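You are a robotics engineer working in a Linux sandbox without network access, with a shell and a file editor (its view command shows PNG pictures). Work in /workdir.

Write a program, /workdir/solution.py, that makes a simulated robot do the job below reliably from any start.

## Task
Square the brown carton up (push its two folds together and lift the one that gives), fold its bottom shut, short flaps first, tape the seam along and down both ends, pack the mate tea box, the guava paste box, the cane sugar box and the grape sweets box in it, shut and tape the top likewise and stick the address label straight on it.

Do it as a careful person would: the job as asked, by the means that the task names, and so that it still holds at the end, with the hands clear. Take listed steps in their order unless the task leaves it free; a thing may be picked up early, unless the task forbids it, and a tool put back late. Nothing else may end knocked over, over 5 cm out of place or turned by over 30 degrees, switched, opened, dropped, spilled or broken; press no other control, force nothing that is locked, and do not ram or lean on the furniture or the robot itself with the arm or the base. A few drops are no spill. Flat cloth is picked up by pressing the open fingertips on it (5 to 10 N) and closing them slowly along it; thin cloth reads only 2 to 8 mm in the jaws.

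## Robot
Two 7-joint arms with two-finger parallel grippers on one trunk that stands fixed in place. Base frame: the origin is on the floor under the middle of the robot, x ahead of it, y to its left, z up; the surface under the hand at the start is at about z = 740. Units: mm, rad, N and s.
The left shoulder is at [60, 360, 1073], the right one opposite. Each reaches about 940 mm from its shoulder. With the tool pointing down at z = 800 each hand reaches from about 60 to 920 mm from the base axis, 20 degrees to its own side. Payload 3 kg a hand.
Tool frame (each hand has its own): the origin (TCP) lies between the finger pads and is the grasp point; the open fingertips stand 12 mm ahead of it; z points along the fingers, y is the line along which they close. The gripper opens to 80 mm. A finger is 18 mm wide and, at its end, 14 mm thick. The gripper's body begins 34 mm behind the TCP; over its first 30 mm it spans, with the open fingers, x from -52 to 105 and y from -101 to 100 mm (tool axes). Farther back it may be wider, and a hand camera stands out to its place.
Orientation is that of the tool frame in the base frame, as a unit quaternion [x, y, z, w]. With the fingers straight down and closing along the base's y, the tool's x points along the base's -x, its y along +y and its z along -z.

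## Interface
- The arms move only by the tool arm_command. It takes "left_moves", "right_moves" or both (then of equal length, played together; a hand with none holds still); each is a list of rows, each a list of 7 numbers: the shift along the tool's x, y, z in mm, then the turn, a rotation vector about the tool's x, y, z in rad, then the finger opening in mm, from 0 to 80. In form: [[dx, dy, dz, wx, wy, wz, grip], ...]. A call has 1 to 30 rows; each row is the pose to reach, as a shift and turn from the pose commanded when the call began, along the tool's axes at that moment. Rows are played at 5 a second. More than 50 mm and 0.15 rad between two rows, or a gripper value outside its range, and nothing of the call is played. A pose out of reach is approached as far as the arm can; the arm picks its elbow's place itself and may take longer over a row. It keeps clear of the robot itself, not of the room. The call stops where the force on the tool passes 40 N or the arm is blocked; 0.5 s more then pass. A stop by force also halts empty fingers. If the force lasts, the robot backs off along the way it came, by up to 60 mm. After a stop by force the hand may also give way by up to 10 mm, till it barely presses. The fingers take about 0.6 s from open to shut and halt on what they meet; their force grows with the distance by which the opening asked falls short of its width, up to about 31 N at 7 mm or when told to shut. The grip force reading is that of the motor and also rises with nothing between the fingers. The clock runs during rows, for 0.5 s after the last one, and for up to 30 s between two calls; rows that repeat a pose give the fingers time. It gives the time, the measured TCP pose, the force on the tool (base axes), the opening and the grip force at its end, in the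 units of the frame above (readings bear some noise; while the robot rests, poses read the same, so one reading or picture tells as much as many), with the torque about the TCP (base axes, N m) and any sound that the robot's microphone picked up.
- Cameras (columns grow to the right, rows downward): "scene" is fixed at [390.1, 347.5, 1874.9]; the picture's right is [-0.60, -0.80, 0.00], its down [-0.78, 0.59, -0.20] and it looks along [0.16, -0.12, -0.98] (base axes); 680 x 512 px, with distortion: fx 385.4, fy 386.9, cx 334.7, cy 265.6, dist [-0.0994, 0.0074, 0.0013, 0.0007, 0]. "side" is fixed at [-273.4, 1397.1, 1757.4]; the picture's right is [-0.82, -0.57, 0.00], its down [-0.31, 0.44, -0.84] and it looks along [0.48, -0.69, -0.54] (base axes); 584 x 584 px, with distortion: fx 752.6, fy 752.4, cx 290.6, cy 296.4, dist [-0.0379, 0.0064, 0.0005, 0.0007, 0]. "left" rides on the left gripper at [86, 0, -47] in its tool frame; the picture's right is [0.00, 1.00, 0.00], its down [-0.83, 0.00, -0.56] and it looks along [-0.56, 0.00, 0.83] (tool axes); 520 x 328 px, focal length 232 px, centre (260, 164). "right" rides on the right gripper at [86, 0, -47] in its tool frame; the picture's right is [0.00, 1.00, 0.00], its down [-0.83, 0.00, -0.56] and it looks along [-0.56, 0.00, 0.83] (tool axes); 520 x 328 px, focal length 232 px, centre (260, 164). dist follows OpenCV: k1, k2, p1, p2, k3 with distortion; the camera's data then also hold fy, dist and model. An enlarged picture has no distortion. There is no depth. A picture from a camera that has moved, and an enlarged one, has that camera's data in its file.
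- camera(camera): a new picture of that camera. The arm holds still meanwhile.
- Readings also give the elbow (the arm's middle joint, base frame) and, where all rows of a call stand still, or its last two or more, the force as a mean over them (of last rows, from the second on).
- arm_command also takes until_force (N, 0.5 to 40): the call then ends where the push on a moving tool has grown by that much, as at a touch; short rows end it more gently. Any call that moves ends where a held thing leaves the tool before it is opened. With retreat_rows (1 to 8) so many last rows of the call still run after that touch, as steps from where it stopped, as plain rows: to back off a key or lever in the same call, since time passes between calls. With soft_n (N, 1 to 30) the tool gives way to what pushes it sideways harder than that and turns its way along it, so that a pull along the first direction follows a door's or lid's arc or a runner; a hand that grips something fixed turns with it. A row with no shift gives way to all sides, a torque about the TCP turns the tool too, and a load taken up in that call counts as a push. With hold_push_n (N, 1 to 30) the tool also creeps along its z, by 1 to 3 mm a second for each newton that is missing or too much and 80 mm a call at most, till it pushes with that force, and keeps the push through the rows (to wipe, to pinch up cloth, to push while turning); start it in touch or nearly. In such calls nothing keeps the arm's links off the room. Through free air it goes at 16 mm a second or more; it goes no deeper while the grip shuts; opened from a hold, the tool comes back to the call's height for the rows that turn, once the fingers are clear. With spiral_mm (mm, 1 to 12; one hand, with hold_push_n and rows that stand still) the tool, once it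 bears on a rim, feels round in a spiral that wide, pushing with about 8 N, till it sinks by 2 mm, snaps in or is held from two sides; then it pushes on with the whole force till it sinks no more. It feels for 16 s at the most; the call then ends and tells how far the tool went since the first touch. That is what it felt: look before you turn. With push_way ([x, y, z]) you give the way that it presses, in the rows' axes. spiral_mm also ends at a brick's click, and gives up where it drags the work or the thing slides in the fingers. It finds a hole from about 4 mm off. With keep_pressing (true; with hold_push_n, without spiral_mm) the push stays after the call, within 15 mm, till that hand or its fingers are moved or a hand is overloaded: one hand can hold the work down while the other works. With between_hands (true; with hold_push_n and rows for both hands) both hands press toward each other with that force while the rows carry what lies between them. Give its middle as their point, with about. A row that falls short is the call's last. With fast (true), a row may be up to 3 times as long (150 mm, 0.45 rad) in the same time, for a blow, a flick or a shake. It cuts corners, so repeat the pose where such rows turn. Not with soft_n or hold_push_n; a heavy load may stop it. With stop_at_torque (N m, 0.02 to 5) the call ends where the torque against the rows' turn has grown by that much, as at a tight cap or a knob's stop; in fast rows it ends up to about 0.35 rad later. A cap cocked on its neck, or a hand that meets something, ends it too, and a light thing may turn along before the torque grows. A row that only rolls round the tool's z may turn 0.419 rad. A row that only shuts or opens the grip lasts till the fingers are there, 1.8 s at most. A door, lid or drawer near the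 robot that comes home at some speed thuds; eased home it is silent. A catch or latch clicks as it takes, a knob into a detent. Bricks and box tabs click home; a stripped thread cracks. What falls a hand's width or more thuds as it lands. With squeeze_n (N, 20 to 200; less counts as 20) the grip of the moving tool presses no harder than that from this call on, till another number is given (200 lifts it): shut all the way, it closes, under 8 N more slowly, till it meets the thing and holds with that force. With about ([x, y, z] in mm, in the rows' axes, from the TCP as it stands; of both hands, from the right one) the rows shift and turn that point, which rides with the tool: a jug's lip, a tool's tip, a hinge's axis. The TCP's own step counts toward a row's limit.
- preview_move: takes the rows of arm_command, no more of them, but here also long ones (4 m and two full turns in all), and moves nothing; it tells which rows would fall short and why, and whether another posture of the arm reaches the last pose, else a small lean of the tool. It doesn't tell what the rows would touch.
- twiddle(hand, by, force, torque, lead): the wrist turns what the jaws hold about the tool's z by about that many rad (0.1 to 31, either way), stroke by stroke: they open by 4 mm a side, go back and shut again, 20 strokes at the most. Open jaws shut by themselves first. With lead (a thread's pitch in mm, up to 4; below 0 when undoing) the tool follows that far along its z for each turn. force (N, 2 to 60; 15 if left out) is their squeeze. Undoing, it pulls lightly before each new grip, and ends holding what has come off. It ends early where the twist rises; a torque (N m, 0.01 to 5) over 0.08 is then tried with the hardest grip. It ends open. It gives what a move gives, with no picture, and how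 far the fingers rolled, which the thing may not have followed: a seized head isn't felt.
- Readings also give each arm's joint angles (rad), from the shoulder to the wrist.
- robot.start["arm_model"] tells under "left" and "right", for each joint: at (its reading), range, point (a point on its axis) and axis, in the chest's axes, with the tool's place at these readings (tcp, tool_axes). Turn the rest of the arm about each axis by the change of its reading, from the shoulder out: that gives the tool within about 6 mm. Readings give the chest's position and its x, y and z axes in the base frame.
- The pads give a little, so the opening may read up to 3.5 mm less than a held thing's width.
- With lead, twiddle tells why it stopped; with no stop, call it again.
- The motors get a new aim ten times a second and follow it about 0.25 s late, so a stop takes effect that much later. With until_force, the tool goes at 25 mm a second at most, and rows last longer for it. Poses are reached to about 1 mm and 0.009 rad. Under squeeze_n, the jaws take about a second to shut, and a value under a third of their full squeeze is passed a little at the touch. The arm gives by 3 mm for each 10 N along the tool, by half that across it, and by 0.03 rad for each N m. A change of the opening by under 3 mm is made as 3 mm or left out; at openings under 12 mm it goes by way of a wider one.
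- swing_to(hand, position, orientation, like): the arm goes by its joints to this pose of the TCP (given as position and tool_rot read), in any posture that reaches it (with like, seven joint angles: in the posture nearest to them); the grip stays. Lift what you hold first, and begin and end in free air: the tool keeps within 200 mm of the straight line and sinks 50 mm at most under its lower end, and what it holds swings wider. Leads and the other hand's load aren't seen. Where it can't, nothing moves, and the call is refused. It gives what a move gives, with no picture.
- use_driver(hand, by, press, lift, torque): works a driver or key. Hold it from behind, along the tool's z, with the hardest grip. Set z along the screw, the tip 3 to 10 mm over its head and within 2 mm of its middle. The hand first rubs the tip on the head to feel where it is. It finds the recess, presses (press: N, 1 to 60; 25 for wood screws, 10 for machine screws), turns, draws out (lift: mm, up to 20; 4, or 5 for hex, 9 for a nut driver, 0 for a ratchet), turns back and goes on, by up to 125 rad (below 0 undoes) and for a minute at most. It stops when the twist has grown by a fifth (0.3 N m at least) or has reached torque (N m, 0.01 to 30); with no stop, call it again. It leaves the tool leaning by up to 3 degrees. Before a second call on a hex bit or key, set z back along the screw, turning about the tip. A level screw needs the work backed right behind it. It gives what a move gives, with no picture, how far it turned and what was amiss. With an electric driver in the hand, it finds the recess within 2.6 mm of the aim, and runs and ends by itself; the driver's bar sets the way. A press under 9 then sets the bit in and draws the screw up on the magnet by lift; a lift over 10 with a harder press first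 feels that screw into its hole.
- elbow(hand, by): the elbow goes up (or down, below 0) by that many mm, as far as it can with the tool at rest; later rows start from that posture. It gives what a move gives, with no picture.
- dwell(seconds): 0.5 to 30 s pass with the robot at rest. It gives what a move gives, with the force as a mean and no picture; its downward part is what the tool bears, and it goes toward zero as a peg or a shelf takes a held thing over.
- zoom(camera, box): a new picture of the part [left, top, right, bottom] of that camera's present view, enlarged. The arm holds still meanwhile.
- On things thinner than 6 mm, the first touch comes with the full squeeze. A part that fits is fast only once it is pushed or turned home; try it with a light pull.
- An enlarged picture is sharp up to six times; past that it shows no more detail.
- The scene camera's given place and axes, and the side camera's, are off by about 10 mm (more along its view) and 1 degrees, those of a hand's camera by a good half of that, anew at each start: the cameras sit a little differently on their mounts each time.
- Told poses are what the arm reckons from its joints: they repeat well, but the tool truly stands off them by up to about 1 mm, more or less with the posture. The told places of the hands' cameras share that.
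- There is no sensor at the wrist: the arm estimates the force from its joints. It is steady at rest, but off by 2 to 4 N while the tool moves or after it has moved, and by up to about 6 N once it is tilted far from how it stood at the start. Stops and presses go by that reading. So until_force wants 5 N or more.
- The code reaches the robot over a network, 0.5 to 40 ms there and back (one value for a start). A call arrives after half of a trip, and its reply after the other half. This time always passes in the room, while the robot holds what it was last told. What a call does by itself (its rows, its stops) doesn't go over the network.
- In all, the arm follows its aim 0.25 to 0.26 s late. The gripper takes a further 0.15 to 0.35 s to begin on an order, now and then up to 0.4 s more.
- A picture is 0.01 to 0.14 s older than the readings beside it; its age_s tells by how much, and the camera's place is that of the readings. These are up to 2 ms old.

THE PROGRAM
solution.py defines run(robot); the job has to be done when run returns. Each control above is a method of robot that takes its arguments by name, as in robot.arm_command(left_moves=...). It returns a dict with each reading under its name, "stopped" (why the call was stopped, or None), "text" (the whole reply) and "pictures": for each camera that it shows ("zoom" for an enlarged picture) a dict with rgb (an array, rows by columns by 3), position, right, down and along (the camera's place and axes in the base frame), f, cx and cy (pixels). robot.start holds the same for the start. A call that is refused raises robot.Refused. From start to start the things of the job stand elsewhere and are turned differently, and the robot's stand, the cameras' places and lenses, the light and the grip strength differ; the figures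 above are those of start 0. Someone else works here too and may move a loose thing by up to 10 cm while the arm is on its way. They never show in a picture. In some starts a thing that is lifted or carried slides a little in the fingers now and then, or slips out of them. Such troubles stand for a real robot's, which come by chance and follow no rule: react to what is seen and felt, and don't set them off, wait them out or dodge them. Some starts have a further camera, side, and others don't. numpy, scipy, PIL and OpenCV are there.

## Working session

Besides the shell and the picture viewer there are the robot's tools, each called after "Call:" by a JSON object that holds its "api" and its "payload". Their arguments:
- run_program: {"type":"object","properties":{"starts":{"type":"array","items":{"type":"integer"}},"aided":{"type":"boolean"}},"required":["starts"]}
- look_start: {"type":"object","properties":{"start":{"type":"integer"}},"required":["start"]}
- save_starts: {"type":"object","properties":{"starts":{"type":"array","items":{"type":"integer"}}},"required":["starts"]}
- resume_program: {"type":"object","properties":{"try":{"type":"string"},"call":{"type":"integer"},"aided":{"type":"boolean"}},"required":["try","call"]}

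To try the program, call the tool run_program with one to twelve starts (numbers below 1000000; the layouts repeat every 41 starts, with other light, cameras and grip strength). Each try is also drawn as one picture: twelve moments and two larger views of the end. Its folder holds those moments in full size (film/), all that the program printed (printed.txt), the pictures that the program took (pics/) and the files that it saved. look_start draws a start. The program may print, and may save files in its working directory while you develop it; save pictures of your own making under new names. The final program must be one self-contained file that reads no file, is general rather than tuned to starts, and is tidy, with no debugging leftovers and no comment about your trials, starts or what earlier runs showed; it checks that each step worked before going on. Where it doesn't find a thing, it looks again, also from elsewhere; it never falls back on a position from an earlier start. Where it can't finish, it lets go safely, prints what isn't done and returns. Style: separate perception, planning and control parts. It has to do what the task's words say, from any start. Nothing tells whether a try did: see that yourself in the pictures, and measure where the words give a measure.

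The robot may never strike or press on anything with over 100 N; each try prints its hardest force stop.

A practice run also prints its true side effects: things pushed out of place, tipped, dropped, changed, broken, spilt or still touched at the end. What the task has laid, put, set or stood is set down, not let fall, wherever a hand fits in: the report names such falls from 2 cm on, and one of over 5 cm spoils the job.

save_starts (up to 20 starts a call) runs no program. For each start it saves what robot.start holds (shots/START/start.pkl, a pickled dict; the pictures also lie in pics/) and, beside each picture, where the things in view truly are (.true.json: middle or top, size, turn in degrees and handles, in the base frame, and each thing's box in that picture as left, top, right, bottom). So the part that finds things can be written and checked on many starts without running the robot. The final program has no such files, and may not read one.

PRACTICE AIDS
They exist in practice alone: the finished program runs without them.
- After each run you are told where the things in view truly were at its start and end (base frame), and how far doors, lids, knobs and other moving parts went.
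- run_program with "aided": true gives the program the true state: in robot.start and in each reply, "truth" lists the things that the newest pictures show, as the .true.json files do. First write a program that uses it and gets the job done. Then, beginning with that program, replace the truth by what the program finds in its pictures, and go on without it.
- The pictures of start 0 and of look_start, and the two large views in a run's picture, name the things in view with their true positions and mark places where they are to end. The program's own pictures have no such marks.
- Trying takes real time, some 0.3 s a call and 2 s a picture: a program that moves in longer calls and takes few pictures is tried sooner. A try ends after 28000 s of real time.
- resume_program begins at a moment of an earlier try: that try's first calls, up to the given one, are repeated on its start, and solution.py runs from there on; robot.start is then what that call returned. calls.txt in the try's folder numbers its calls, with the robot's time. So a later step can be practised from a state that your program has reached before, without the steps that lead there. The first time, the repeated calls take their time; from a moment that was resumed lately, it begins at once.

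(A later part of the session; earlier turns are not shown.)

```bash
cd /workdir; cat src/30_perception.py; cat dev/ov.py; cat dev/mk.sh; cat dev/lg.sh dev/lq.sh
```

```text
# ======================================================================== perception

# Colours as log(red / green), log(blue / green) under white light.
COLOURS = {
    'table': (-0.21, 0.19), 'brown': (0.21, -0.28), 'red': (1.0, -0.1),
    'green': (-0.5, -0.65), 'yellow': (0.23, -1.0), 'purple': (0.39, 0.49),
}
AREA = vec((280, 1120), (-800, 820))     # the x and y limits of all that is looked at


def lookup(image, uv, outside=0.0):
    """Interpolated values of an image at pixel positions of any shape."""
    flat = uv.reshape(-1, 2).astype(np.float32)
    padded = np.resize(flat, (-(-len(flat) // 512), 512, 2))
    values = cv2.remap(image, padded, None, cv2.INTER_LINEAR, borderValue=(outside,) * 3)
    return values.reshape(-1, *image.shape[2:])[:len(flat)].reshape(uv.shape[:-1] + image.shape[2:])


def plane_points(z, cell, area=AREA):
    xs, ys = (np.arange(low, high, cell) for low, high in area)
    return np.stack(np.broadcast_arrays(xs[:, None], ys[None], z), -1)


@dataclass
class Lens:
    """What is learnt about a hand's camera: the error of its mount and its colour cast."""
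    error: np.ndarray = field(default_factory=lambda: np.zeros(6))
    cast: np.ndarray = field(default_factory=lambda: np.zeros(2))

    def correction(self):
        return frame(cv2.Rodrigues(np.radians(self.error[3:]))[0], self.error[:3])


class View:
    """One picture of a hand's camera."""

    def __init__(self, picture, tool, opening, lens):
        self.lens = lens
        self.told = frame(np.c_[picture['right'], picture['down'], picture['along']], picture['position'])
        self.focal, self.centre = picture['f'], vec(picture['cx'], picture['cy']) - 0.5
        self.rgb = np.asarray(picture['rgb'], np.float32)
        logs = np.log(cv2.GaussianBlur(self.rgb, (0, 0), 0.8) + 6)
        self.chroma = logs[..., [0, 2]] - logs[..., [1]]
        self.brightness = logs[..., 1]
        self.tints = {}
        fingers = self.silhouette(placed(tool, finger_shape(opening)))
        self.clear = 1 - cv2.dilate(fingers, np.ones((31, 31), np.uint8)).astype(np.float32)

    @property
    def pose(self):
        return self.told @ self.lens.correction()

    def project(self, points):
        """Pixel positions; points behind the camera land far outside the picture."""
        local = carry(inverse(self.pose), points)
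        uv = self.centre + self.focal * local[..., :2] / np.maximum(local[..., 2:], 1)
        return np.where(local[..., 2:] > 12, uv, -9999.0)

    def sample(self, image, points):
        return lookup(image, self.project(points))

    def silhouette(self, shape, scale=1):
        mask = np.zeros(np.multiply(self.rgb.shape[:2], scale), np.uint8)
        for prism in shape:
            uv = self.project(edge_points(prism, 9)).reshape(-1, 2)
            uv = (uv[uv[:, 0] > -9999] + 0.5) * scale - 0.5
            if len(uv) > 2:
                cv2.fillConvexPoly(mask, cv2.convexHull(np.round(uv * 8).astype(np.int32)), 1, shift=3)
        return mask

    def tint(self, colour):
        """How well each pixel matches a colour, from 0 to 1."""
        if colour not in self.tints:
            chroma = self.chroma - self.lens.cast
            if colour == 'other':
                match = 1 - self.tint('table')
            elif colour == 'white':
                level = np.median(self.brightness[self.tint('table') > 0.5]) if self.tint('table').max() > 0.5 else 4.5
                match = np.clip((self.brightness - level) / 0.3 - 0.7, 0, 1) * (np.hypot(*chroma.T).T < 0.15)
            else:
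                full = np.linalg.norm(COLOURS[colour])
                hue = unit(COLOURS[colour])
                strength, off = chroma @ hue, np.abs(chroma @ vec(-hue[1], hue[0]))
                match = (np.clip((strength - min(0.35 * full, 0.2)) / 0.09, 0, 1)
                         * np.clip((0.06 + 0.3 * strength - off) / 0.07, 0, 1))
                if colour == 'brown':
                    match *= np.clip((0.75 - strength) / 0.1, 0, 1)
            self.tints[colour] = match.astype(np.float32)
        return self.tints[colour]


def learn_colour_cast(views):
    """The table fills most of the views, and its colour is known."""
    chroma = np.concatenate([view.chroma[::4, ::4].reshape(-1, 2) for view in views])
    table = np.array(COLOURS['table'])
    for _ in range(5):
        table = np.median(chroma[np.linalg.norm(chroma - table, axis=1) < 0.17], axis=0)
    views[0].lens.cast = table - COLOURS['table']


def learn_mounts(views, lenses):
    """Find the errors of the cameras' mounts: the rays to one point must meet, from whatever pose."""
    cell = 1.25
    points = plane_points(TABLE, cell)
    sift, matcher = cv2.SIFT_create(1200, contrastThreshold=0.02), cv2.BFMatcher()
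    found = []
    for view in views:
        uv = view.project(points)
        near = np.linalg.norm(points - view.pose[:3, 3], axis=-1) < 750
        mask = cv2.erode(((lookup(view.clear, uv) > 0.99) & near).astype(np.uint8), np.ones((15, 15), np.uint8))
        keys, marks = sift.detectAndCompute(lookup(view.rgb.mean(-1), uv).astype(np.uint8), mask)
        if len(keys) > 10:
            spots = (np.array([key.pt[::-1] for key in keys]) - 0.25) * cell + AREA[:, 0]
            rays = carry(inverse(view.pose), np.c_[spots, np.full(len(keys), TABLE)])
            found.append((view, rays / np.linalg.norm(rays, axis=1)[:, None], marks))
    pairs = []
    for (a, rays_a, marks_a), (b, rays_b, marks_b) in itertools.combinations(found, 2):
        good = [m for m, n in matcher.knnMatch(marks_a, marks_b, k=2) if m.distance < 0.75 * n.distance]
        if good:
            pairs.append((a, b, rays_a[[m.queryIdx for m in good]], rays_b[[m.trainIdx for m in good]]))

    def misses(errors):
        for lens, error in zip(lenses, errors.reshape(-1, 6)):
            lens.error = error
        poses = {view: view.pose for view in views}
        out = []
        for a, b, rays_a, rays_b in pairs:
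            base = unit(poses[b][:3, 3] - poses[a][:3, 3])
            plane_a, plane_b = np.cross(base, rays_a @ poses[a][:3, :3].T), np.cross(base, rays_b @ poses[b][:3, :3].T)
            out.append(np.cross(plane_a, plane_b) @ base / np.sqrt(np.sum(plane_a ** 2 + plane_b ** 2, 1)) * a.focal)
        return np.concatenate(out + [errors / np.tile([12, 12, 12, 1.5, 1.5, 1.5], len(lenses))])

    errors = np.zeros(6 * len(lenses))
    for scale in (4, 1, 0.4) if pairs else ():
        errors = least_squares(misses, errors, loss='cauchy', f_scale=scale, max_nfev=25).x
    return int(np.sum(np.abs(misses(errors)) < 1))


def overhead(views, colour, z, cell, area=AREA):
    """For the cells of a level plane: the summed match of a colour, and how many views see the cell."""
    points = plane_points(z, cell, area)
    match, seen = np.zeros((2, *points.shape[:2]), np.float32)
    for view in views:
        uv = view.project(points)
        clear = lookup(view.clear, uv)
        match += lookup(view.tint(colour), uv) * clear
        seen += clear
    return match, seen


def search(views, colour, z, shape, yaws, area=AREA, cell=4.0):
    """Where, and turned how, a shape's top best covers a colour: x, y, yaw and a score up to 1."""
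    match, seen = overhead(views, colour, z, cell, area)
    evidence = match / np.maximum(seen, 1)
    radius = int(np.linalg.norm(outline(shape)[:, :2], axis=1).max() / cell) + 6
    best = (0, 0, 0, -1)
    for yaw in yaws:
        inside = np.zeros((2 * radius + 1,) * 2, np.uint8)
        for prism in placed(planar(0, 0, yaw), shape):
            cv2.fillConvexPoly(inside, np.round((prism[1, :, 1::-1] / cell + radius) * 8).astype(np.int32), 1, shift=3)
        rim = cv2.dilate(inside, np.ones((9, 9), np.uint8)) - inside
        score = cv2.filter2D(evidence, -1, inside / inside.sum() - 0.7 * rim / rim.sum(), borderType=cv2.BORDER_CONSTANT)
        at = np.unravel_index(score.argmax(), score.shape)
        if score[at] > best[3]:
            best = (*(area[:, 0] + cell * np.array(at)), yaw, score[at])
    return vec(*best)


def contour(view, shape, points):
    """Which of a shape's edge points lie on its silhouette, with their outward normals."""
    uv = view.project(points)
    along = np.gradient(uv, axis=1)
    length = np.linalg.norm(along, axis=-1)
    normal = along[..., ::-1] * (1, -1) / np.maximum(length, 1e-6)[..., None]
    mask = view.silhouette(shape, 3).astype(np.float32)
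    ahead, behind = (lookup(mask, (uv + d * normal + 0.5) * 3 - 0.5) for d in (0.8, -0.8))
    normal *= np.sign(behind - ahead)[..., None]
    chosen = (np.abs(behind - ahead) > 0.9) & (length > 0.7) & (length < 200)
    chosen &= np.minimum(*(lookup(view.clear, uv + d * normal) for d in (3, -3))) > 0.99
    chosen[:, [0, -1]] = False
    return chosen, uv[chosen], normal[chosen], np.minimum(length[chosen], 12)


def edge_offsets(view, colour, uv, normal, reach):
    """Along each normal: how far off the border of the colour lies, and whether there is one."""
    steps = np.arange(-reach - 3, reach + 3.25, 0.5)
    line = uv[:, None] + normal[:, None] * steps[:, None]
    rgb, match = lookup(view.rgb, line), lookup(view.tint(colour), line)
    contrast = np.linalg.norm(rgb[:, 8:-4] - rgb[:, 4:-8], axis=-1)
    border = np.clip(np.maximum(match[:, :-12], match[:, 2:-10]) - np.maximum(match[:, 12:], match[:, 11:-1]), 0, 1)
    border *= lookup(view.clear, line[:, 12:]) * lookup(view.clear, line[:, :-12])
    offsets = steps[6:-6]
    peak = np.argmax(np.minimum(contrast, 60) * border / (1 + (offsets / reach) ** 2) + contrast * border / 50, axis=1)
    rows = np.arange(len(uv))
    window = np.abs(offsets - offsets[peak, None]) <= 1.5
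    strongest = np.max(contrast * window, axis=1, keepdims=True)
    weight = window * np.maximum(contrast - 0.6 * strongest, 0) + 1e-9 * window
    return weight @ offsets / weight.sum(1), (border[rows, peak] > 0.4) & (contrast[rows, peak] > 6)


@dataclass
class Fit:
    values: np.ndarray
    support: float      # share of the visible silhouette along which the picture has an edge
    length: float       # of that part of the silhouette, in pixels


def fit(views, colour, shape_of, start, slack, reaches=(14, 10, 6, 4, 3, 2)):
    """Adjust a shape's parameters until its silhouette lies on the border of a colour in all views."""
    def points_of(values):
        return np.concatenate([edge_points(prism, 14) for prism in shape_of(values)])

    start, slack = np.array(start, float), np.array(slack, float)
    values, agreed, visible = start.copy(), 0.0, 0.0
    for reach in reaches:
        shape, points = shape_of(values), points_of(values)
        nudged = [points_of(values + 0.2 * step) for step in np.eye(len(values))]
        slopes, offsets, weights, visible = [np.zeros((0, len(values)))], [[]], [[]], 0.0
        for view in views:
            chosen, uv, normal, length = contour(view, shape, points)
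            if len(uv):
                offset, found = edge_offsets(view, colour, uv, normal, reach)
                slope = [np.sum((view.project(other[chosen]) - uv) * normal, 1) / 0.2 for other in nudged]
                slopes.append(np.transpose(slope)[found])
                offsets.append(offset[found])
                weights.append(length[found])
                visible += length.sum()
        slopes, offsets, weights = map(np.concatenate, (slopes, offsets, weights))
        step = np.zeros(len(values))
        for scale in np.geomspace(reach, 0.2 * reach + 0.1, 5):
            trust = weights / 4 / (1 + ((offsets - slopes @ step) / scale) ** 2) ** 2
            step = np.linalg.solve(slopes.T * trust @ slopes + np.diag(slack ** -2),
                                   slopes.T * trust @ offsets + (start - values) / slack ** 2)
        values += step
        agreed = weights[np.abs(offsets - slopes @ step) < 1.2].sum()
    return Fit(values, agreed / max(visible, 1), agreed)




# ---------------- dev overlay
import pickle, zlib, base64, sys, time, traceback
from PIL import Image
np.set_printoptions(precision=1, suppress=True, linewidth=250)
class D: n = 0; truth = {}; job = None; f = open('log.txt', 'w'); states = {}; k = 0; stop_after = None; fits = []
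def log(*a): print(*a, file=D.f, flush=True)
def tstate():
    t = D.truth; c = t.get('brown carton')
    if not c: return ''
    fl = ' '.join('%s=%.0f' % (k.split()[2][0] + k.split()[3][0], v['now']) for k, v in sorted(t.items()) if 'flap' in k and abs(v.get('now', 0)) > 3)
    w = t.get('brown carton left wall', {}).get('now', -1)
    return 'C%s y%.0f t%.0f w%.0f %s' % (np.round(c['centre']).astype(int), c['yaw'], c.get('tilt', 0), w, fl)
_call = Arms.call
def call(s, control, **a):
    try: r = _call(s, control, **a)
    except s.robot.Refused as e:
        D.n += 1; log('#%d REFUSED %s %s' % (D.n, control, e)); raise
    D.n += 1
    tr = r.get('truth')
    if tr is not None:
        if isinstance(tr, dict): tr = tr.get('things', [])
        new = {o['name']: o for o in tr}
        for k, o in new.items():
            old = D.truth.get(k)
            if old and not k.startswith('brown') and 'centre' in o and np.linalg.norm(np.subtract(o['centre'], old['centre'])) > 3 and min(np.linalg.norm(s.pose(h)[:3, 3] - o['centre']) for h in HANDS) > 130:
                log('   MOVED', k, old['centre'], o['centre'], o['yaw'])
        D.truth.update(new)
    fr = [f.name for f in traceback.extract_stack()[:-1] if f.name not in ('call', '<lambda>', '<listcomp>', 'move', 'run', 'picture', '<module>', 'wrapped')][-2:]
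    if control == 'preview_move':
        if 'fall short' in r['text']: log('#%d preview' % D.n, r['text'][:260].replace(chr(10), ' '))
        return r
    if control in ('camera', 'zoom'): log('#%d cam %s' % (D.n, a['camera'])); return r
    hs = [h for h in HANDS if h + '_moves' in a or a.get('hand') == h] or HANDS
    ex = [l for l in r['text'].splitlines() if l.startswith('heard') or 'out of reach' in l or 'fell short' in l]
    g = D.truth.get('red tape gun')
    if g and tr is not None and 'red tape gun' in new and s.opening['right'] == 0 and 15 < s.width('right') < 30:
        a_, b_ = carry(inverse(s.pose('right')), [g['handles'][0], g['centre']]); d_ = b_ - a_; dr = np.arctan2(d_[2], -d_[0])
        ex.insert(0, 'GUN droop %.0f dx %.0f dz %.0f f%.0f' % (np.degrees(dr), 55 - a_[0] * np.cos(dr) + a_[2] * np.sin(dr), a_[2] * np.cos(dr) + a_[0] * np.sin(dr) - 2, r['right_grip_force']))
    log('#%d %.0fs %s%s' % (D.n, r['clock'], '/'.join(fr), '' if control == 'arm_command' else ' ' + control), *['%s%s F%s w%.0f%s' % (h[0].upper(), s.pose(h)[:3, 3].round().astype(int), s.force(h), s.width(h), ' q%s' % s.joints(h) if fr[-1] in ('travel', 'swing') else '') for h in hs], '|', tstate(), r['stopped'] or '', *[e[:200] for e in ex])
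    return r
Arms.call = call
_ra = Arms.resume_aim
def resume_aim(s, *hands):
    for h in hands:
        d, a = apart(s.aim[h], s.pose(h))
        if d > 1.8 or a > .8: log('   sync', h, s.pose(h)[:3, 3] - s.aim[h][:3, 3], '%.1f' % a)
    _ra(s, *hands)
Arms.resume_aim = resume_aim
def true_carton():
    t = D.truth; c = t.get('brown carton')
    return c
def sheet(views, shape, name):
    ims = []
    for v in views[-4:]:
        im = v.rgb.astype(np.uint8).copy()
        if shape is not None:
            m = v.silhouette(shape); im[(m - cv2.erode(m, np.ones((3, 3), np.uint8))) > 0] = (255, 255, 0)
        ims.append(im)
    Image.fromarray(np.hstack(ims)).save('v%03d_%s.jpg' % (D.n, name), quality=88)
_fit_carton = fit_carton
def fit_carton(views, guess, reaches=(14, 10, 6, 4, 3, 2)):
    c, f = _fit_carton(views, guess, reaches)
    front = min((carry(c.frame, (sx * (SHORT / 2 * cos(c.skew) + BOARD / 2), sx * SHORT / 2 * sin(c.skew), 0)) for sx in (1, -1)), key=lambda p: np.linalg.norm(p - D.truth['brown carton']['centre'])) if 'brown carton' in D.truth else 0
    err = '' if 'brown carton' not in D.truth else 'err%s %.1f' % (front - D.truth['brown carton']['centre'], wrap(yaw_of(c.ground) - D.truth['brown carton']['yaw'] - 90, 180))
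    log('   carton', place_of(c.ground), 'skew %.1f' % c.skew, np.array(c.flaps), 'sup %.2f/%d' % (f.support, f.length), 'moved', f.values[:3], err, '|', tstate())
    sheet(views, c.shape(), 'carton'); D.fits.append((D.n, guess, [(v.rgb.astype(np.uint8), v.told, v.focal, v.centre, v.clear > .5, v.lens) for v in views] if len(views) < 5 else None, dict(D.truth)))
    return c, f
_locate = locate
def locate(views, colour, shape, z, guess, *a, **k):
    pose, f = _locate(views, colour, shape, z, guess, *a, **k); err = ''
    if D.truth:
        key = lambda o: o['handles'][0] if o['name'] == 'red tape gun' else o['centre']
        o = min((o for o in D.truth.values() if 'centre' in o and not o['name'].startswith('brown')), key=lambda o: np.linalg.norm(pose[:2, 3] - key(o)[:2]))
        err = '%s err%s %.1f' % (o['name'], pose[:2, 3] - key(o)[:2], wrap(yaw_of(pose) - o['yaw'], 90))
    log('   locate', colour, f.values, 'score %.2f' % (guess[3] if len(guess) > 3 else 0), 'sup %.2f/%d' % (f.support, f.length), err)
    if len(views) < 5: sheet(views, placed(pose, shape), colour)
    return pose, f
_steps = Job.steps
def snapshot(job, index):
    own = {k: v for k, v in vars(job).items() if k not in ('arms', 'mover', 'room', 'lenses', 'carton')}
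    c = job.carton
    S = dict(own=own, room=vars(job.room), lenses={h: (l.error, l.cast) for h, l in job.lenses.items()}, carton=c and vars(c), aim=job.arms.aim, opening=job.arms.opening, height=job.mover.height, index=index, n=D.n, truth=D.truth, model=D.model)
    D.states[index] = zlib.compress(pickle.dumps(S)); pickle.dump(D.states, open('states.pkl', 'wb'))
def steps(job):
    D.job = job; out = []; first = 0
    if 'RESUME' in globals():
        S = D.S; first = S['index']; vars(job).update(S['own']); vars(job.room).update(S['room'])
        for h, (e, c) in S['lenses'].items(): job.lenses[h].error, job.lenses[h].cast = e, c
        job.carton = S['carton'] and Carton(**S['carton']); job.arms.aim, job.arms.opening, job.mover.height, D.n, D.truth = S['aim'], S['opening'], S['height'], S['n'], S['truth']
    def wrap_step(i, name, step):
        def wrapped():
            if i not in D.states: snapshot(job, i)
            log('== %d %s (after call %d)' % (i, name, D.n))
            try: return step()
            except Setback as e:
                log('   SETBACK', e); D.k += 1
                if D.k >= globals().get('MAX_SETBACKS', 99): print('%s: %s' % (name, e)); raise Quit()
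                raise
        return wrapped
    return [(name, wrap_step(i, name, step)) for i, (name, step) in enumerate(_steps(job))][first:globals().get('LAST', 98) + 1]
Job.steps = steps
class Quit(BaseException): pass
_run = run
def run(robot):
    if 'RESUME' in globals():
        D.S = pickle.loads(zlib.decompress(base64.b64decode(RESUME))); robot.start.update(D.S['model'])
    D.model = {k: robot.start[k] for k in ('arm_model', 'chest axes', 'chest position')}
    tr = robot.start.get('truth')
    if tr: D.truth.update({o['name']: o for o in (tr.get('things') if isinstance(tr, dict) else tr)})
    try: _run(robot)
    except Quit: pass
    finally:
        open('fits.pkl', 'wb').write(zlib.compress(pickle.dumps([(n, vars(g), vs and [(cv2.imencode('.png', v[0])[1], *v[1:5], vars(v[5])) for v in vs], t) for n, g, vs, t in D.fits]), 1))
        log('END', D.n, tstate())
#!/bin/bash
# mk.sh -> final solution.py from src/ ; mk.sh ov.py -> with dev overlays. R=run K=step resumes; L=last step; M=max setbacks
cd /workdir; cat src/*.py > solution.py; for f in "$@"; do cat dev/$f >> solution.py; done
[ -n "$L" ] && echo "LAST=$L" >> solution.py; [ -n "$M" ] && echo "MAX_SETBACKS=$M" >> solution.py
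if [ -n "$R" ]; then python3 - "$(ls runs/${R}*/states.pkl | head -1)" <<'P'
import sys,pickle,base64,zlib,os
S=pickle.load(open(sys.argv[1],'rb')); k=int(os.environ['K'])
open('solution.py','a').write('RESUME=%r\n'%base64.b64encode(S[k]).decode())
print('resume',sys.argv[1].split('/')[1],'call',pickle.loads(zlib.decompress(S[k]))['n'])
P
fi
python3 -m py_compile solution.py && echo built $(wc -l < solution.py)
#!/bin/bash
# lg.sh run [from-step [to-step]] : the dev log, without camera lines
d=/workdir/runs/$1; [ -d $d ] || d=$(ls -d /workdir/runs/$1* | head -1); awk -v a=${2:-0} -v b=${3:-${2:-99}} '/^== /{k=$2} k>=a&&k<=b' $d/log.txt | grep -v ' cam ' | sed 's/  */ /g; s/\[ /[/g; s/ \]/]/g' | { [ -n "$Q" ] && cat || sed 's/ q\[[^]]*\]//g'; } | cut -c1-${W:-230}
#!/bin/bash
/workdir/dev/lg.sh "$@" | grep -v "^#.*\(travel\|rise\) [LR]" | sed 's/bb=90 //; s/fb=90 //; s/[lr]b=9[0-2] *//g; s/_run_code.//; s/ t90 w9[01]//' | cut -c1-${W:-190}
```

```bash
cd /workdir; ls runs | tail -20
```

```text
050_start7
050_start8
051_start0
052_start0
053_start0
054_start0
055_start0
056_start0
057_start0
058_start0
059_start0
060_start1
060_start13
060_start2
060_start26
060_start27
060_start36
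060_start6
060_start7
061_start6
```

```bash
cd /workdir; dev/lg.sh 060_start7 1 1 | cut -c1-220
```

```text
== 1 squaring the carton (after call 16)
#19 21s look_from/travel L[599 104 1130] F[-0.9 -0.2 0.3] w80 R[599 -276 1130] F[1.8 2.2 0.] w80 | C[630 -12 742] y-97 t0 w2 
 carton [619.3 -87. -7.] skew -88.0 [0 0 0 0] sup 0.89/1392 moved [-0.4 -0.6 -0.] err[-1.5 -0.6 -0.2] -0.0 | C[630 -12 742] y-97 t0 w2 
#23 24s drag/travel R[619 -87 1130] F[-0.7 0.4 0.3] w80 | C[630 -12 742] y-97 t0 w2 
#24 26s drag/travel R[620 -87 806] F[0.1 0.5 0.1] w80 | C[630 -12 742] y-97 t0 w2 
 carton [617.5 -89.9 -7.3] skew -88.0 [0 0 0 0] sup 0.84/193 moved [-1.8 -3. -0.3] err[-3. -3.6 -0.2] -0.3 | C[630 -12 742] y-97 t0 w2 
#26 27s square/drag R[620 -87 766] F[1.1 0.5 -0.1] w80 | C[630 -12 742] y-97 t0 w2 
#27 29s square/drag R[620 -87 764] F[-5.3 -3.9 23.2] w80 | C[630 -12 742] y-97 t0 w2 
#28 32s square/drag R[516 -81 764] F[8.7 0.5 20.1] w79 | C[536 -7 742] y-98 t0 w2 
#29 34s square/drag R[509 -83 784] F[1.2 -0.6 -0.9] w80 | C[531 -7 742] y-98 t0 w2 
#30 36s travel/rise R[509 -82 1130] F[1.8 -0.2 -0.4] w80 | C[531 -7 742] y-98 t0 w2 
#33 38s look_from/travel L[501 107 1130] F[-1.2 -0.7 0.2] w80 R[501 -272 1130] F[0.2 0.3 -0.7] w80 | C[531 -7 742] y-98 t0 w2 
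 carton [520.1 -81.2 -8.2] skew -88.0 [0 0 0 0] sup 0.91/1443 moved [10.8 1.7 -1.2] err[-0.2 -0. -0.2] -0.2 | C[531 -7 742] y-98 t0 w2 
#38 41s square/travel L[514 123 1130] F[0. 0. 0.3] w30 R[457 -273 1130] F[1. 1.8 -1.4] w30 | C[531 -7 742] y-98 t0 w2 
#39 43s square/travel L[514 122 812] F[-0.4 -0.5 0.1] w30 R[457 -273 814] F[0.5 2. 0.] w30 | C[531 -7 742] y-98 t0 w2 
 carton [519.7 -82.6 -8.] skew -88.0 [0 0 0 0] sup 0.79/849 moved [-0.4 -1.3 0.2] err[-0.9 -1.3 -0.2] 0.0 | C[531 -7 742] y-98 t0 w2 
#42 45s _run_code/square L[514 123 753] F[-1.1 0.7 2.1] w30 R[457 -274 753] F[0.2 0.2 -0.4] w30 | C[531 -7 742] y-98 t0 w2 
#43 46s _run_code/square L[513 116 753] F[1.9 14.3 1.5] w30 R[458 -268 753] F[-3. -13.5 4.6] w30 | C[533 -6 742] y-98 t0 w2 
#44 48s _run_code/square L[514 116 753] F[3.2 26.7 2.5] w30 R[458 -267 753] F[-4.8 -27. 5.9] w30 | C[533 -6 742] y-98 t0 w2 
#45 49s _run_code/square L[514 116 753] F[4.1 31.3 3.] w30 R[457 -267 753] F[-6. -32.1 7.5] w30 | C[533 -6 742] y-98 t0 w2 
#46 50s _run_code/square L[514 116 753] F[3.5 31.5 3.1] w30 R[457 -266 760] F[-5.6 -31.2 0.4] w30 | C[533 -6 742] y-98 t0 w5 
#47 51s _run_code/square L[514 117 753] F[2.5 27.9 2.8] w30 R[458 -264 777] F[-3.7 -29.1 0.7] w30 | C[533 -6 742] y-98 t0 w11 
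#48 52s _run_code/square L[513 118 755] F[2.8 21.5 -1.7] w30 R[459 -261 791] F[-2.9 -21.6 1.8] w30 | C[533 -6 743] y-98 t1 w18 
#49 53s _run_code/square L[514 117 770] F[1.3 19.5 0.2] w30 R[459 -256 806] F[-1.7 -18.9 3.3] w30 | C[533 -6 751] y-98 t5 w28 
#50 54s _run_code/square L[512 112 800] F[1.1 13.5 1.] w30 R[461 -248 823] F[-0.5 -12.7 5.] w30 | C[532 -9 766] y-98 t13 w44 
#51 55s _run_code/square L[512 103 830] F[0.2 12.3 2.3] w30 R[462 -238 838] F[-1.7 -12.9 6.4] w30 | C[531 -14 781] y-98 t21 w60 
#52 56s _run_code/square L[511 94 851] F[0.2 14.5 4.8] w30 R[465 -221 856] F[-1.4 -8.8 5.7] w30 | C[531 -19 792] y-98 t27 w76 
#53 58s _run_code/square L[509 80 869] F[1.6 7.2 1.8] w30 R[467 -202 869] F[-0.5 -2.5 0.9] w30 | C[529 -29 801] y-98 t33 w93 
#54 59s _run_code/square L[506 67 882] F[0.2 1.3 -0.6] w30 R[470 -178 881] F[-0.5 -1.3 0.4] w30 | C[526 -38 808] y-98 t37 w109 
#55 60s _run_code/square L[506 59 890] F[-0.2 1.5 -0.7] w30 R[474 -162 886] F[0. -2.1 -1.5] w30 | C[526 -42 814] y-99 t40 w119 
#56 61s _run_code/square L[504 54 894] F[-0.5 2.1 -0.4] w30 R[476 -142 892] F[0.2 -1.1 -0.1] w30 | C[526 -45 816] y-98 t43 w130 
#57 62s _run_code/square L[506 54 901] F[1.6 10.9 1.6] w30 R[478 -129 892] F[-0.6 -9. -1.] w30 | C[528 -42 819] y-98 t45 w135 
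#58 68s square/wait dwell L[505 53 901] F[1.5 10.6 0.9] w30 R[478 -129 892] F[-0.6 -9.5 -0.7] w30 | C[528 -42 819] y-98 t45 w135 
#59 71s _run_code/square L[511 102 817] F[-0.1 -0.1 -1.1] w30 R[472 -172 883] F[1.9 0. -1.4] w30 | C[524 -34 742] y-96 t0 w84 stopped in row 13 (right hand): the force on the tool passed its limit at 46 N (the readings a
 SETBACK stopped in row 13 (right hand): the force on the tool passed its limit at 46 N (the readings are from after the stop); the commanded pose is now the measured one
#60 72s _run_code/let_go L[511 102 857] F[0.1 -0.7 -0.2] w30 | C[524 -34 742] y-96 t0 w84 
#61 74s _run_code/let_go R[472 -173 923] F[1.1 1.7 -1.] w30 | C[524 -34 742] y-96 t0 w84 
== 1 squaring the carton (after call 61)
#62 76s travel/rise L[510 100 1131] F[1.3 0. -0.5] w30 R[470 -174 1131] F[0.7 -0.9 -0.8] w30 | C[524 -34 742] y-96 t0 w84 
 sync left [-0.8 -2. 0.7] 0.2
 sync right [-1.9 -1.1 0.4] 0.2
#65 78s look_from/travel L[500 109 1130] F[-0.4 -0.7 0.3] w80 R[501 -271 1130] F[1.3 2.3 0.3] w80 | C[524 -34 742] y-96 t0 w84 
 carton [510.1 -105. -6.1] skew -88.0 [0 0 0 0] sup 0.19/288 moved [-10. -23.8 2.1] err[-5.9 3.5 -0.2] -0.1 | C[524 -34 742] y-96 t0 w84 
 carton [523. -55.3 81.7] skew -88.0 [0 0 0 0] sup 0.18/231 moved [-9. -23.3 1.9] err[-75.2 -10.4 -0.2] 87.7 | C[524 -34 742] y-96 t0 w84 
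#70 80s look_from/travel L[560 60 1160] F[0.9 -0.1 0.1] w80 R[560 -320 1160] F[1.1 1.5 0.5] w80 | C[524 -34 742] y-96 t0 w84 
 carton [518.6 -105.7 -6.2] skew -88.0 [0 0 0 0] sup 0.22/709 moved [-1.5 -24.5 2.] err[2.8 2.8 -0.2] -0.2 | C[524 -34 742] y-96 t0 w84 
 carton [504.5 -8.4 -95.2] skew -88.0 [0 0 0 0] sup 0.16/447 moved [4.5 3.6 1.] err[55.1 18.8 -0.2] -89.2 | C[524 -34 742] y-96 t0 w84 
#75 82s look_from/travel L[502 158 1190] F[-0.5 0.5 -0.9] w80 R[502 -222 1189] F[0.3 1.6 -0.4] w80 | C[524 -34 742] y-96 t0 w84 
 carton [517.9 -105.6 -6.1] skew -88.0 [0 0 0 0] sup 0.20/981 moved [-2.2 -24.4 2.1] err[1.9 2.9 -0.2] -0.1 | C[524 -34 742] y-96 t0 w84 
 carton [526.1 -58.4 -96.9] skew -88.0 [0 0 0 0] sup 0.21/843 moved [2.1 -2.4 -0.7] err[-72.3 -15.3 8.6] 89.1 | C[524 -34 742] y-96 t0 w84 
 SETBACK the carton is not to be seen
#78 85s _run_code/let_go L[501 158 1230] F[-0.4 -0.2 -0.9] w80 | C[524 -34 742] y-96 t0 w84 
#79 87s _run_code/let_go R[501 -221 1229] F[1.7 2.6 -1.1] w80 | C[524 -34 742] y-96 t0 w84 
== 1 squaring the carton (after call 79)
#82 89s look_from/travel L[500 108 1130] F[-0.7 0.6 -0.7] w80 R[501 -271 1130] F[0.9 2.1 1.5] w80 | C[524 -34 742] y-96 t0 w84 
 carton [505.3 -104.1 -5.9] skew -88.0 [0 0 0 0] sup 0.18/289 moved [-14.8 -22.9 2.3] err[-11. 4.5 -0.2] 0.1 | C[524 -34 742] y-96 t0 w84 
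 carton [521.9 -57.4 84.4] skew -88.0 [0 0 0 0] sup 0.25/299 moved [-6.1 -5.4 4.7] err[-76.7 -16.2 -0.2] -89.6 | C[524 -34 742] y-96 t0 w84 
#87 91s look_from/travel L[561 58 1160] F[0.1 0.2 0.1] w80 R[560 -320 1160] F[2.8 -0.5 -0.7] w80 | C[524 -34 742] y-96 t0 w84 
 carton [514.2 -105. -6.2] skew -88.0 [0 0 0 0] sup 0.23/742 moved [-5.9 -23.7 2.] err[-1.7 3.5 -0.2] -0.2 | C[524 -34 742] y-96 t0 w84 
 carton [505.5 -8.5 -95.1] skew -88.0 [0 0 0 0] sup 0.16/446 moved [5.5 3.5 1.1] err[56.1 18.8 -0.2] -89.1 | C[524 -34 742] y-96 t0 w84 
#92 93s look_from/travel L[501 158 1190] F[-0.7 -0.4 0.2] w80 R[501 -222 1189] F[1.5 1.8 1.2] w80 | C[524 -34 742] y-96 t0 w84 
 carton [514.3 -105.1 -6.1] skew -88.0 [0 0 0 0] sup 0.20/1005 moved [-5.8 -23.9 2.1] err[-1.8 3.5 -0.2] -0.1 | C[524 -34 742] y-96 t0 w84 
 carton [526.6 -58.4 -96.7] skew -88.0 [0 0 0 0] sup 0.20/783 moved [2.6 -2.4 -0.5] err[-71.8 -15.6 8.6] 89.3 | C[524 -34 742] y-96 t0 w84 
 SETBACK the carton is not to be seen
#95 96s _run_code/let_go L[500 158 1230] F[-0.2 0.2 0.] w80 | C[524 -34 742] y-96 t0 w84 
#96 98s _run_code/let_go R[501 -221 1230] F[1.6 3.2 -1.9] w80 | C[524 -34 742] y-96 t0 w84 
END 96 C[524 -34 742] y-96 t0 w84 
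```

```bash
cd /workdir; dev/lg.sh 060_start13 1 1 | cut -c1-200 | head -32; echo; for s in 1 2 26 27 36 6; do echo "--- $s"; dev/lg.sh 060_start${s}/ 1 1 2>/dev/null | grep "square L" | tail -4 | cut -c1-170; done; ls runs/060_start1
```

```text
== 1 squaring the carton (after call 16)
#19 22s look_from/travel L[542 133 1130] F[-0.6 0.8 -0.3] w80 R[542 -246 1130] F[0.3 2.1 0.] w80 | C[534 14 742] y-69 t0 w2 
 carton [561.4 -57.2 21.] skew -88.0 [0 0 0 0] sup 0.92/1759 moved [-0.2 0.1 -0.] err[0.5 -1.2 -0.2] -0.0 | C[534 14 742] y-69 t0 w2 
#24 23s square/travel L[490 131 1130] F[-0.2 1.1 -0.3] w30 R[634 -244 1130] F[-2.9 1.9 0.3] w30 | C[534 14 742] y-69 t0 w2 
#25 25s square/travel L[489 130 812] F[-1.1 0.7 0.4] w30 R[633 -243 815] F[0. 1.1 1.1] w30 | C[534 14 742] y-69 t0 w2 
 carton [560.1 -56.1 21.1] skew -88.0 [0 0 0 0] sup 0.53/577 moved [-1.3 1.1 0.1] err[-0.9 -0.1 -0.2] 0.1 | C[534 14 742] y-69 t0 w2 
#28 28s _run_code/square L[490 130 754] F[-1.9 0.9 4.5] w30 R[633 -243 754] F[-0.7 1.1 0.7] w30 | C[534 14 742] y-69 t0 w2 
#29 29s _run_code/square L[492 123 754] F[-6.4 12.9 6.1] w30 R[630 -238 754] F[3.9 -10. 1.2] w30 | C[534 13 742] y-69 t0 w2 
#30 30s _run_code/square L[494 122 754] F[-9.5 23.7 9.9] w30 R[630 -239 754] F[7. -19.8 0.1] w30 | C[535 12 742] y-69 t0 w2 
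#31 31s _run_code/square L[494 122 754] F[-12.6 31.2 11.7] w30 R[630 -239 754] F[10.7 -25.9 -0.1] w30 | C[535 12 742] y-69 t0 w2 
#32 32s _run_code/square L[494 122 754] F[-12.4 33.2 11.5] w30 R[630 -238 764] F[10.8 -27.5 0.4] w30 | C[535 12 742] y-69 t0 w6 
#33 33s _run_code/square L[494 122 754] F[-11.9 27.3 7.9] w30 R[630 -236 780] F[9.3 -23.9 1.5] w30 | C[535 12 742] y-69 t0 w12 
#34 34s _run_code/square L[493 123 754] F[-6.8 22. -0.9] w30 R[629 -232 794] F[7.5 -19.9 2.6] w30 | C[535 12 742] y-69 t0 w18 
#35 35s _run_code/square L[492 122 768] F[-7. 18.5 -1.3] w30 R[627 -228 808] F[6.2 -17.5 4.7] w30 | C[535 11 749] y-69 t4 w27 
#36 37s _run_code/square L[494 119 799] F[-5.5 15. 1.4] w30 R[624 -221 825] F[5.2 -13.9 5.8] w30 | C[536 9 765] y-69 t12 w43 
#37 38s _run_code/square L[497 111 829] F[-8.2 16.5 5.1] w30 R[620 -211 842] F[4.7 -13.5 8.1] w30 | C[538 5 780] y-69 t21 w59 
#38 39s _run_code/square L[502 101 850] F[0. 2.6 -0.4] w30 R[616 -195 858] F[0. -0.2 0.4] w30 | C[541 -2 793] y-69 t26 w76 stopped in row 3 (left hand): the force on the tool passed its limit at 40 N 
 SETBACK stopped in row 3 (left hand): the force on the tool passed its limit at 40 N (the readings are from after the stop); the commanded pose is now the measured one
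#39 41s _run_code/let_go L[501 102 890] F[-0.7 0.9 -1.4] w30 | C[536 5 819] y-70 t33 w76 
#40 42s _run_code/let_go R[615 -195 899] F[-0.3 0.1 -1.5] w30 | C[539 -2 832] y-70 t26 w76 
== 1 squaring the carton (after call 40)
#41 44s travel/rise L[501 103 1131] F[-1.8 1.6 -0.5] w30 R[614 -195 1130] F[0.5 -0.1 -0.1] w30 | C[538 0 1070] y-70 t28 w76 
#44 46s look_from/travel L[542 134 1131] F[1. -0.2 -0.4] w80 R[540 -247 1129] F[0.2 1.7 0.2] w80 | C[356 -121 725] y-69 t38 w76 heard: thud
 carton [564.3 -56.2 22.8] skew -88.0 [0 0 0 0] sup 0.00/5 moved [2.9 1. 1.8] err[184.3 149. 44.8] 4.8 | C[351 -136 697] y-72 t72 w76 
 carton [398. -263.2 -9.8] skew -88.0 [0 0 0 0] sup 0.10/114 moved [-2. 12.8 -2.8] err[59.7 -53.4 44.8] -27.8 | C[351 -136 697] y-72 t72 w76 
#49 48s look_from/travel L[602 84 1161] F[0.7 -0.7 -0.4] w80 R[600 -296 1160] F[-0.6 0.9 -0.4] w80 | C[116 -494 69] y-30 t180 w76 
 carton [538.7 -55.7 30.5] skew -88.0 [0 0 0 0] sup 0.01/20 moved [-22.7 1.5 9.5] err[460.7 373.7 681.6] -29.5 | C[116 -494 69] y-30 t180 w76 
 carton [398.2 -262.6 -9.8] skew -88.0 [0 0 0 0] sup 0.05/106 moved [-1.8 13.4 -2.8] err[269.4 157.6 681.6] -69.8 | C[116 -494 69] y-30 t180 w76 
 sync right [-1.4 1.5 0.1] 0.1
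#54 51s look_from/travel L[501 184 1190] F[1.4 0. 0.6] w80 R[500 -198 1189] F[-1.5 1.2 0.5] w80 | C[116 -494 69] y-30 t180 w76 
 carton [549.7 -82.3 35.6] skew -88.0 [0 0 0 0] sup 0.01/74 moved [-11.7 -25.2 14.6] err[477.3 350.7 681.6] -24.4 | C[116 -494 69] y-30 t180 w76 
 carton [356.2 -145.6 30.8] skew -88.0 [0 0 0 0] sup 0.02/70 moved [-3.8 2.4 1.8] err[278.6 284. 681.6] -29.2 | C[116 -494 69] y-30 t180 w76 

--- 1
#43 46s _run_code/square L[640 211 894] F[1.8 3.1 -0.4] w30 R[640 15 891] F[-0.7 -0.6 -0.9] w30 | C[675 115 816] y-90 t42 w131 
#44 48s _run_code/square L[642 211 901] F[2. 13.1 -0.2] w30 R[642 26 892] F[-1.6 -11.4 -0.6] w30 | C[676 118 819] y-90 t45 w135 
#46 56s _run_code/square L[641 267 787] F[1.1 1.1 -0.3] w30 R[640 1 888] F[0.4 1.1 -0.2] w30 | C[675 130 742] y-90 t0 w87 
#47 58s _run_code/square L[640 293 809] F[0.1 1.7 -0.6] w30 R[640 -35 887] F[0. 0.1 -0.4] w30 | C[675 130 742] y-90 t0 w87 
--- 2
#47 49s _run_code/square L[528 100 895] F[-1.2 1. -0.1] w30 R[597 -82 892] F[0.3 -2.2 -0.2] w30 | C[561 11 816] y-69 t43 w131 
#48 51s _run_code/square L[530 100 900] F[-4.9 10.7 3.2] w30 R[594 -72 893] F[3.4 -11.9 -0.1] w30 | C[561 14 819] y-69 t45 w135 
#50 60s _run_code/square L[508 153 786] F[-0.6 -2.2 -0.6] w30 R[603 -95 888] F[-1.7 -0.6 -1.5] w30 | C[554 28 742] y-69 t0 w86 
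#51 61s _run_code/square L[498 177 808] F[-0.4 -2.1 -1.] w30 R[615 -128 888] F[-2.1 0.9 0.3] w30 | C[554 28 742] y-69 t0 w86 
--- 26
#43 48s _run_code/square L[632 231 894] F[-1.2 1.8 -0.1] w30 R[646 38 891] F[-0.4 -2.3 0.5] w30 | C[673 139 816] y-86 t43 w131 
#44 49s _run_code/square L[634 232 900] F[-1.1 12. 0.3] w30 R[646 48 892] F[-0.3 -11.7 0.3] w30 | C[676 143 819] y-86 t45 w135 
#46 58s _run_code/square L[629 288 786] F[0.6 0.1 1.2] w30 R[646 23 887] F[-0.4 -0.6 -0.6] w30 | C[674 157 742] y-86 t0 w87 
#47 60s _run_code/square L[627 314 809] F[-0.2 -0.5 -1.1] w30 R[648 -12 888] F[1.1 0.6 -2.] w30 | C[674 157 742] y-86 t0 w87 
--- 27
#56 65s _run_code/square L[668 173 892] F[4. -0.2 -0.4] w30 R[477 130 895] F[-3. 2.1 2.3] w30 | C[578 117 816] y13 t43 w131 
#57 66s _run_code/square L[657 173 895] F[17. 2. 0.4] w30 R[478 132 899] F[-15.4 -1.8 1.3] w30 | C[576 118 819] y13 t45 w135 
#59 75s _run_code/square L[682 177 887] F[1.4 0.1 -0.7] w30 R[422 117 786] F[0.1 3.3 1.7] w30 | C[563 114 742] y12 t0 w87 
#60 77s _run_code/square L[716 184 887] F[-0.6 1.1 -0.7] w30 R[397 111 808] F[-0.4 0.9 0.4] w30 | C[563 114 742] y12 t0 w87 
--- 36
#56 64s _run_code/square L[485 172 894] F[-2.3 3.4 -1.6] w30 R[530 -19 892] F[-1.5 -2. -0.1] w30 | C[541 88 816] y-77 t42 w130 
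#57 65s _run_code/square L[486 172 899] F[-2.3 15. 1.3] w30 R[528 -7 893] F[1.3 -12.4 -0.6] w30 | C[542 91 819] y-77 t45 w135 
#59 74s _run_code/square L[471 228 786] F[-0.7 0.9 -1.1] w30 R[533 -32 888] F[-0.6 -2.4 -0.5] w30 | C[540 102 742] y-77 t0 w87 
#60 75s _run_code/square L[465 253 808] F[0. 0.4 -0.7] w30 R[541 -66 887] F[-1.3 -0.9 -1.] w30 | C[540 102 742] y-77 t0 w87 
--- 6
#42 45s _run_code/square L[637 156 895] F[-1.1 4.8 -0.9] w30 R[673 -34 892] F[1.3 -3.3 -0.5] w30 | C[689 68 816] y-80 t43 w132 
#43 46s _run_code/square L[639 158 900] F[-4.1 17.1 0.1] w30 R[672 -25 893] F[3.3 -14.6 -1.4] w30 | C[690 72 819] y-80 t45 w135 
#45 55s _run_code/square L[627 212 787] F[-0.3 1.4 -0.1] w30 R[675 -48 887] F[0.9 -1.2 -2.6] w30 | C[686 85 742] y-79 t0 w88 
#46 56s _run_code/square L[622 238 809] F[-0.5 1.2 -1.5] w30 R[682 -82 888] F[-1.9 2.2 -2.1] w30 | C[686 85 742] y-79 t0 w88 
calls.txt
film
film.png
fits.pkl
log.txt
pics
printed.txt
solution.py
states.pkl
v016_carton.jpg
v021_carton.jpg
v027_carton.jpg
v053_carton.jpg
v059_carton.jpg
v071_carton.jpg
v077_carton.jpg
v087_carton.jpg
v093_carton.jpg
v102_carton.jpg
v110_carton.jpg
v113_red.jpg
v117_red.jpg
v163_carton.jpg
v169_carton.jpg
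v180_carton.jpg
v186_carton.jpg
v198_carton.jpg
v204_carton.jpg
v214_carton.jpg
v217_other.jpg
v221_other.jpg
v248_carton.jpg
v251_other.jpg
v255_other.jpg
v274_carton.jpg
v277_other.jpg
v281_other.jpg
v287_other.jpg
v291_other.jpg
v310_carton.jpg
v313_other.jpg
v317_other.jpg
v336_carton.jpg
v342_carton.jpg
v352_carton.jpg
v358_carton.jpg
v367_carton.jpg
v375_carton.jpg
v378_red.jpg
v382_red.jpg
v428_carton.jpg
v431_white.jpg
v437_white.jpg
v465_carton.jpg
v479_carton.jpg
```

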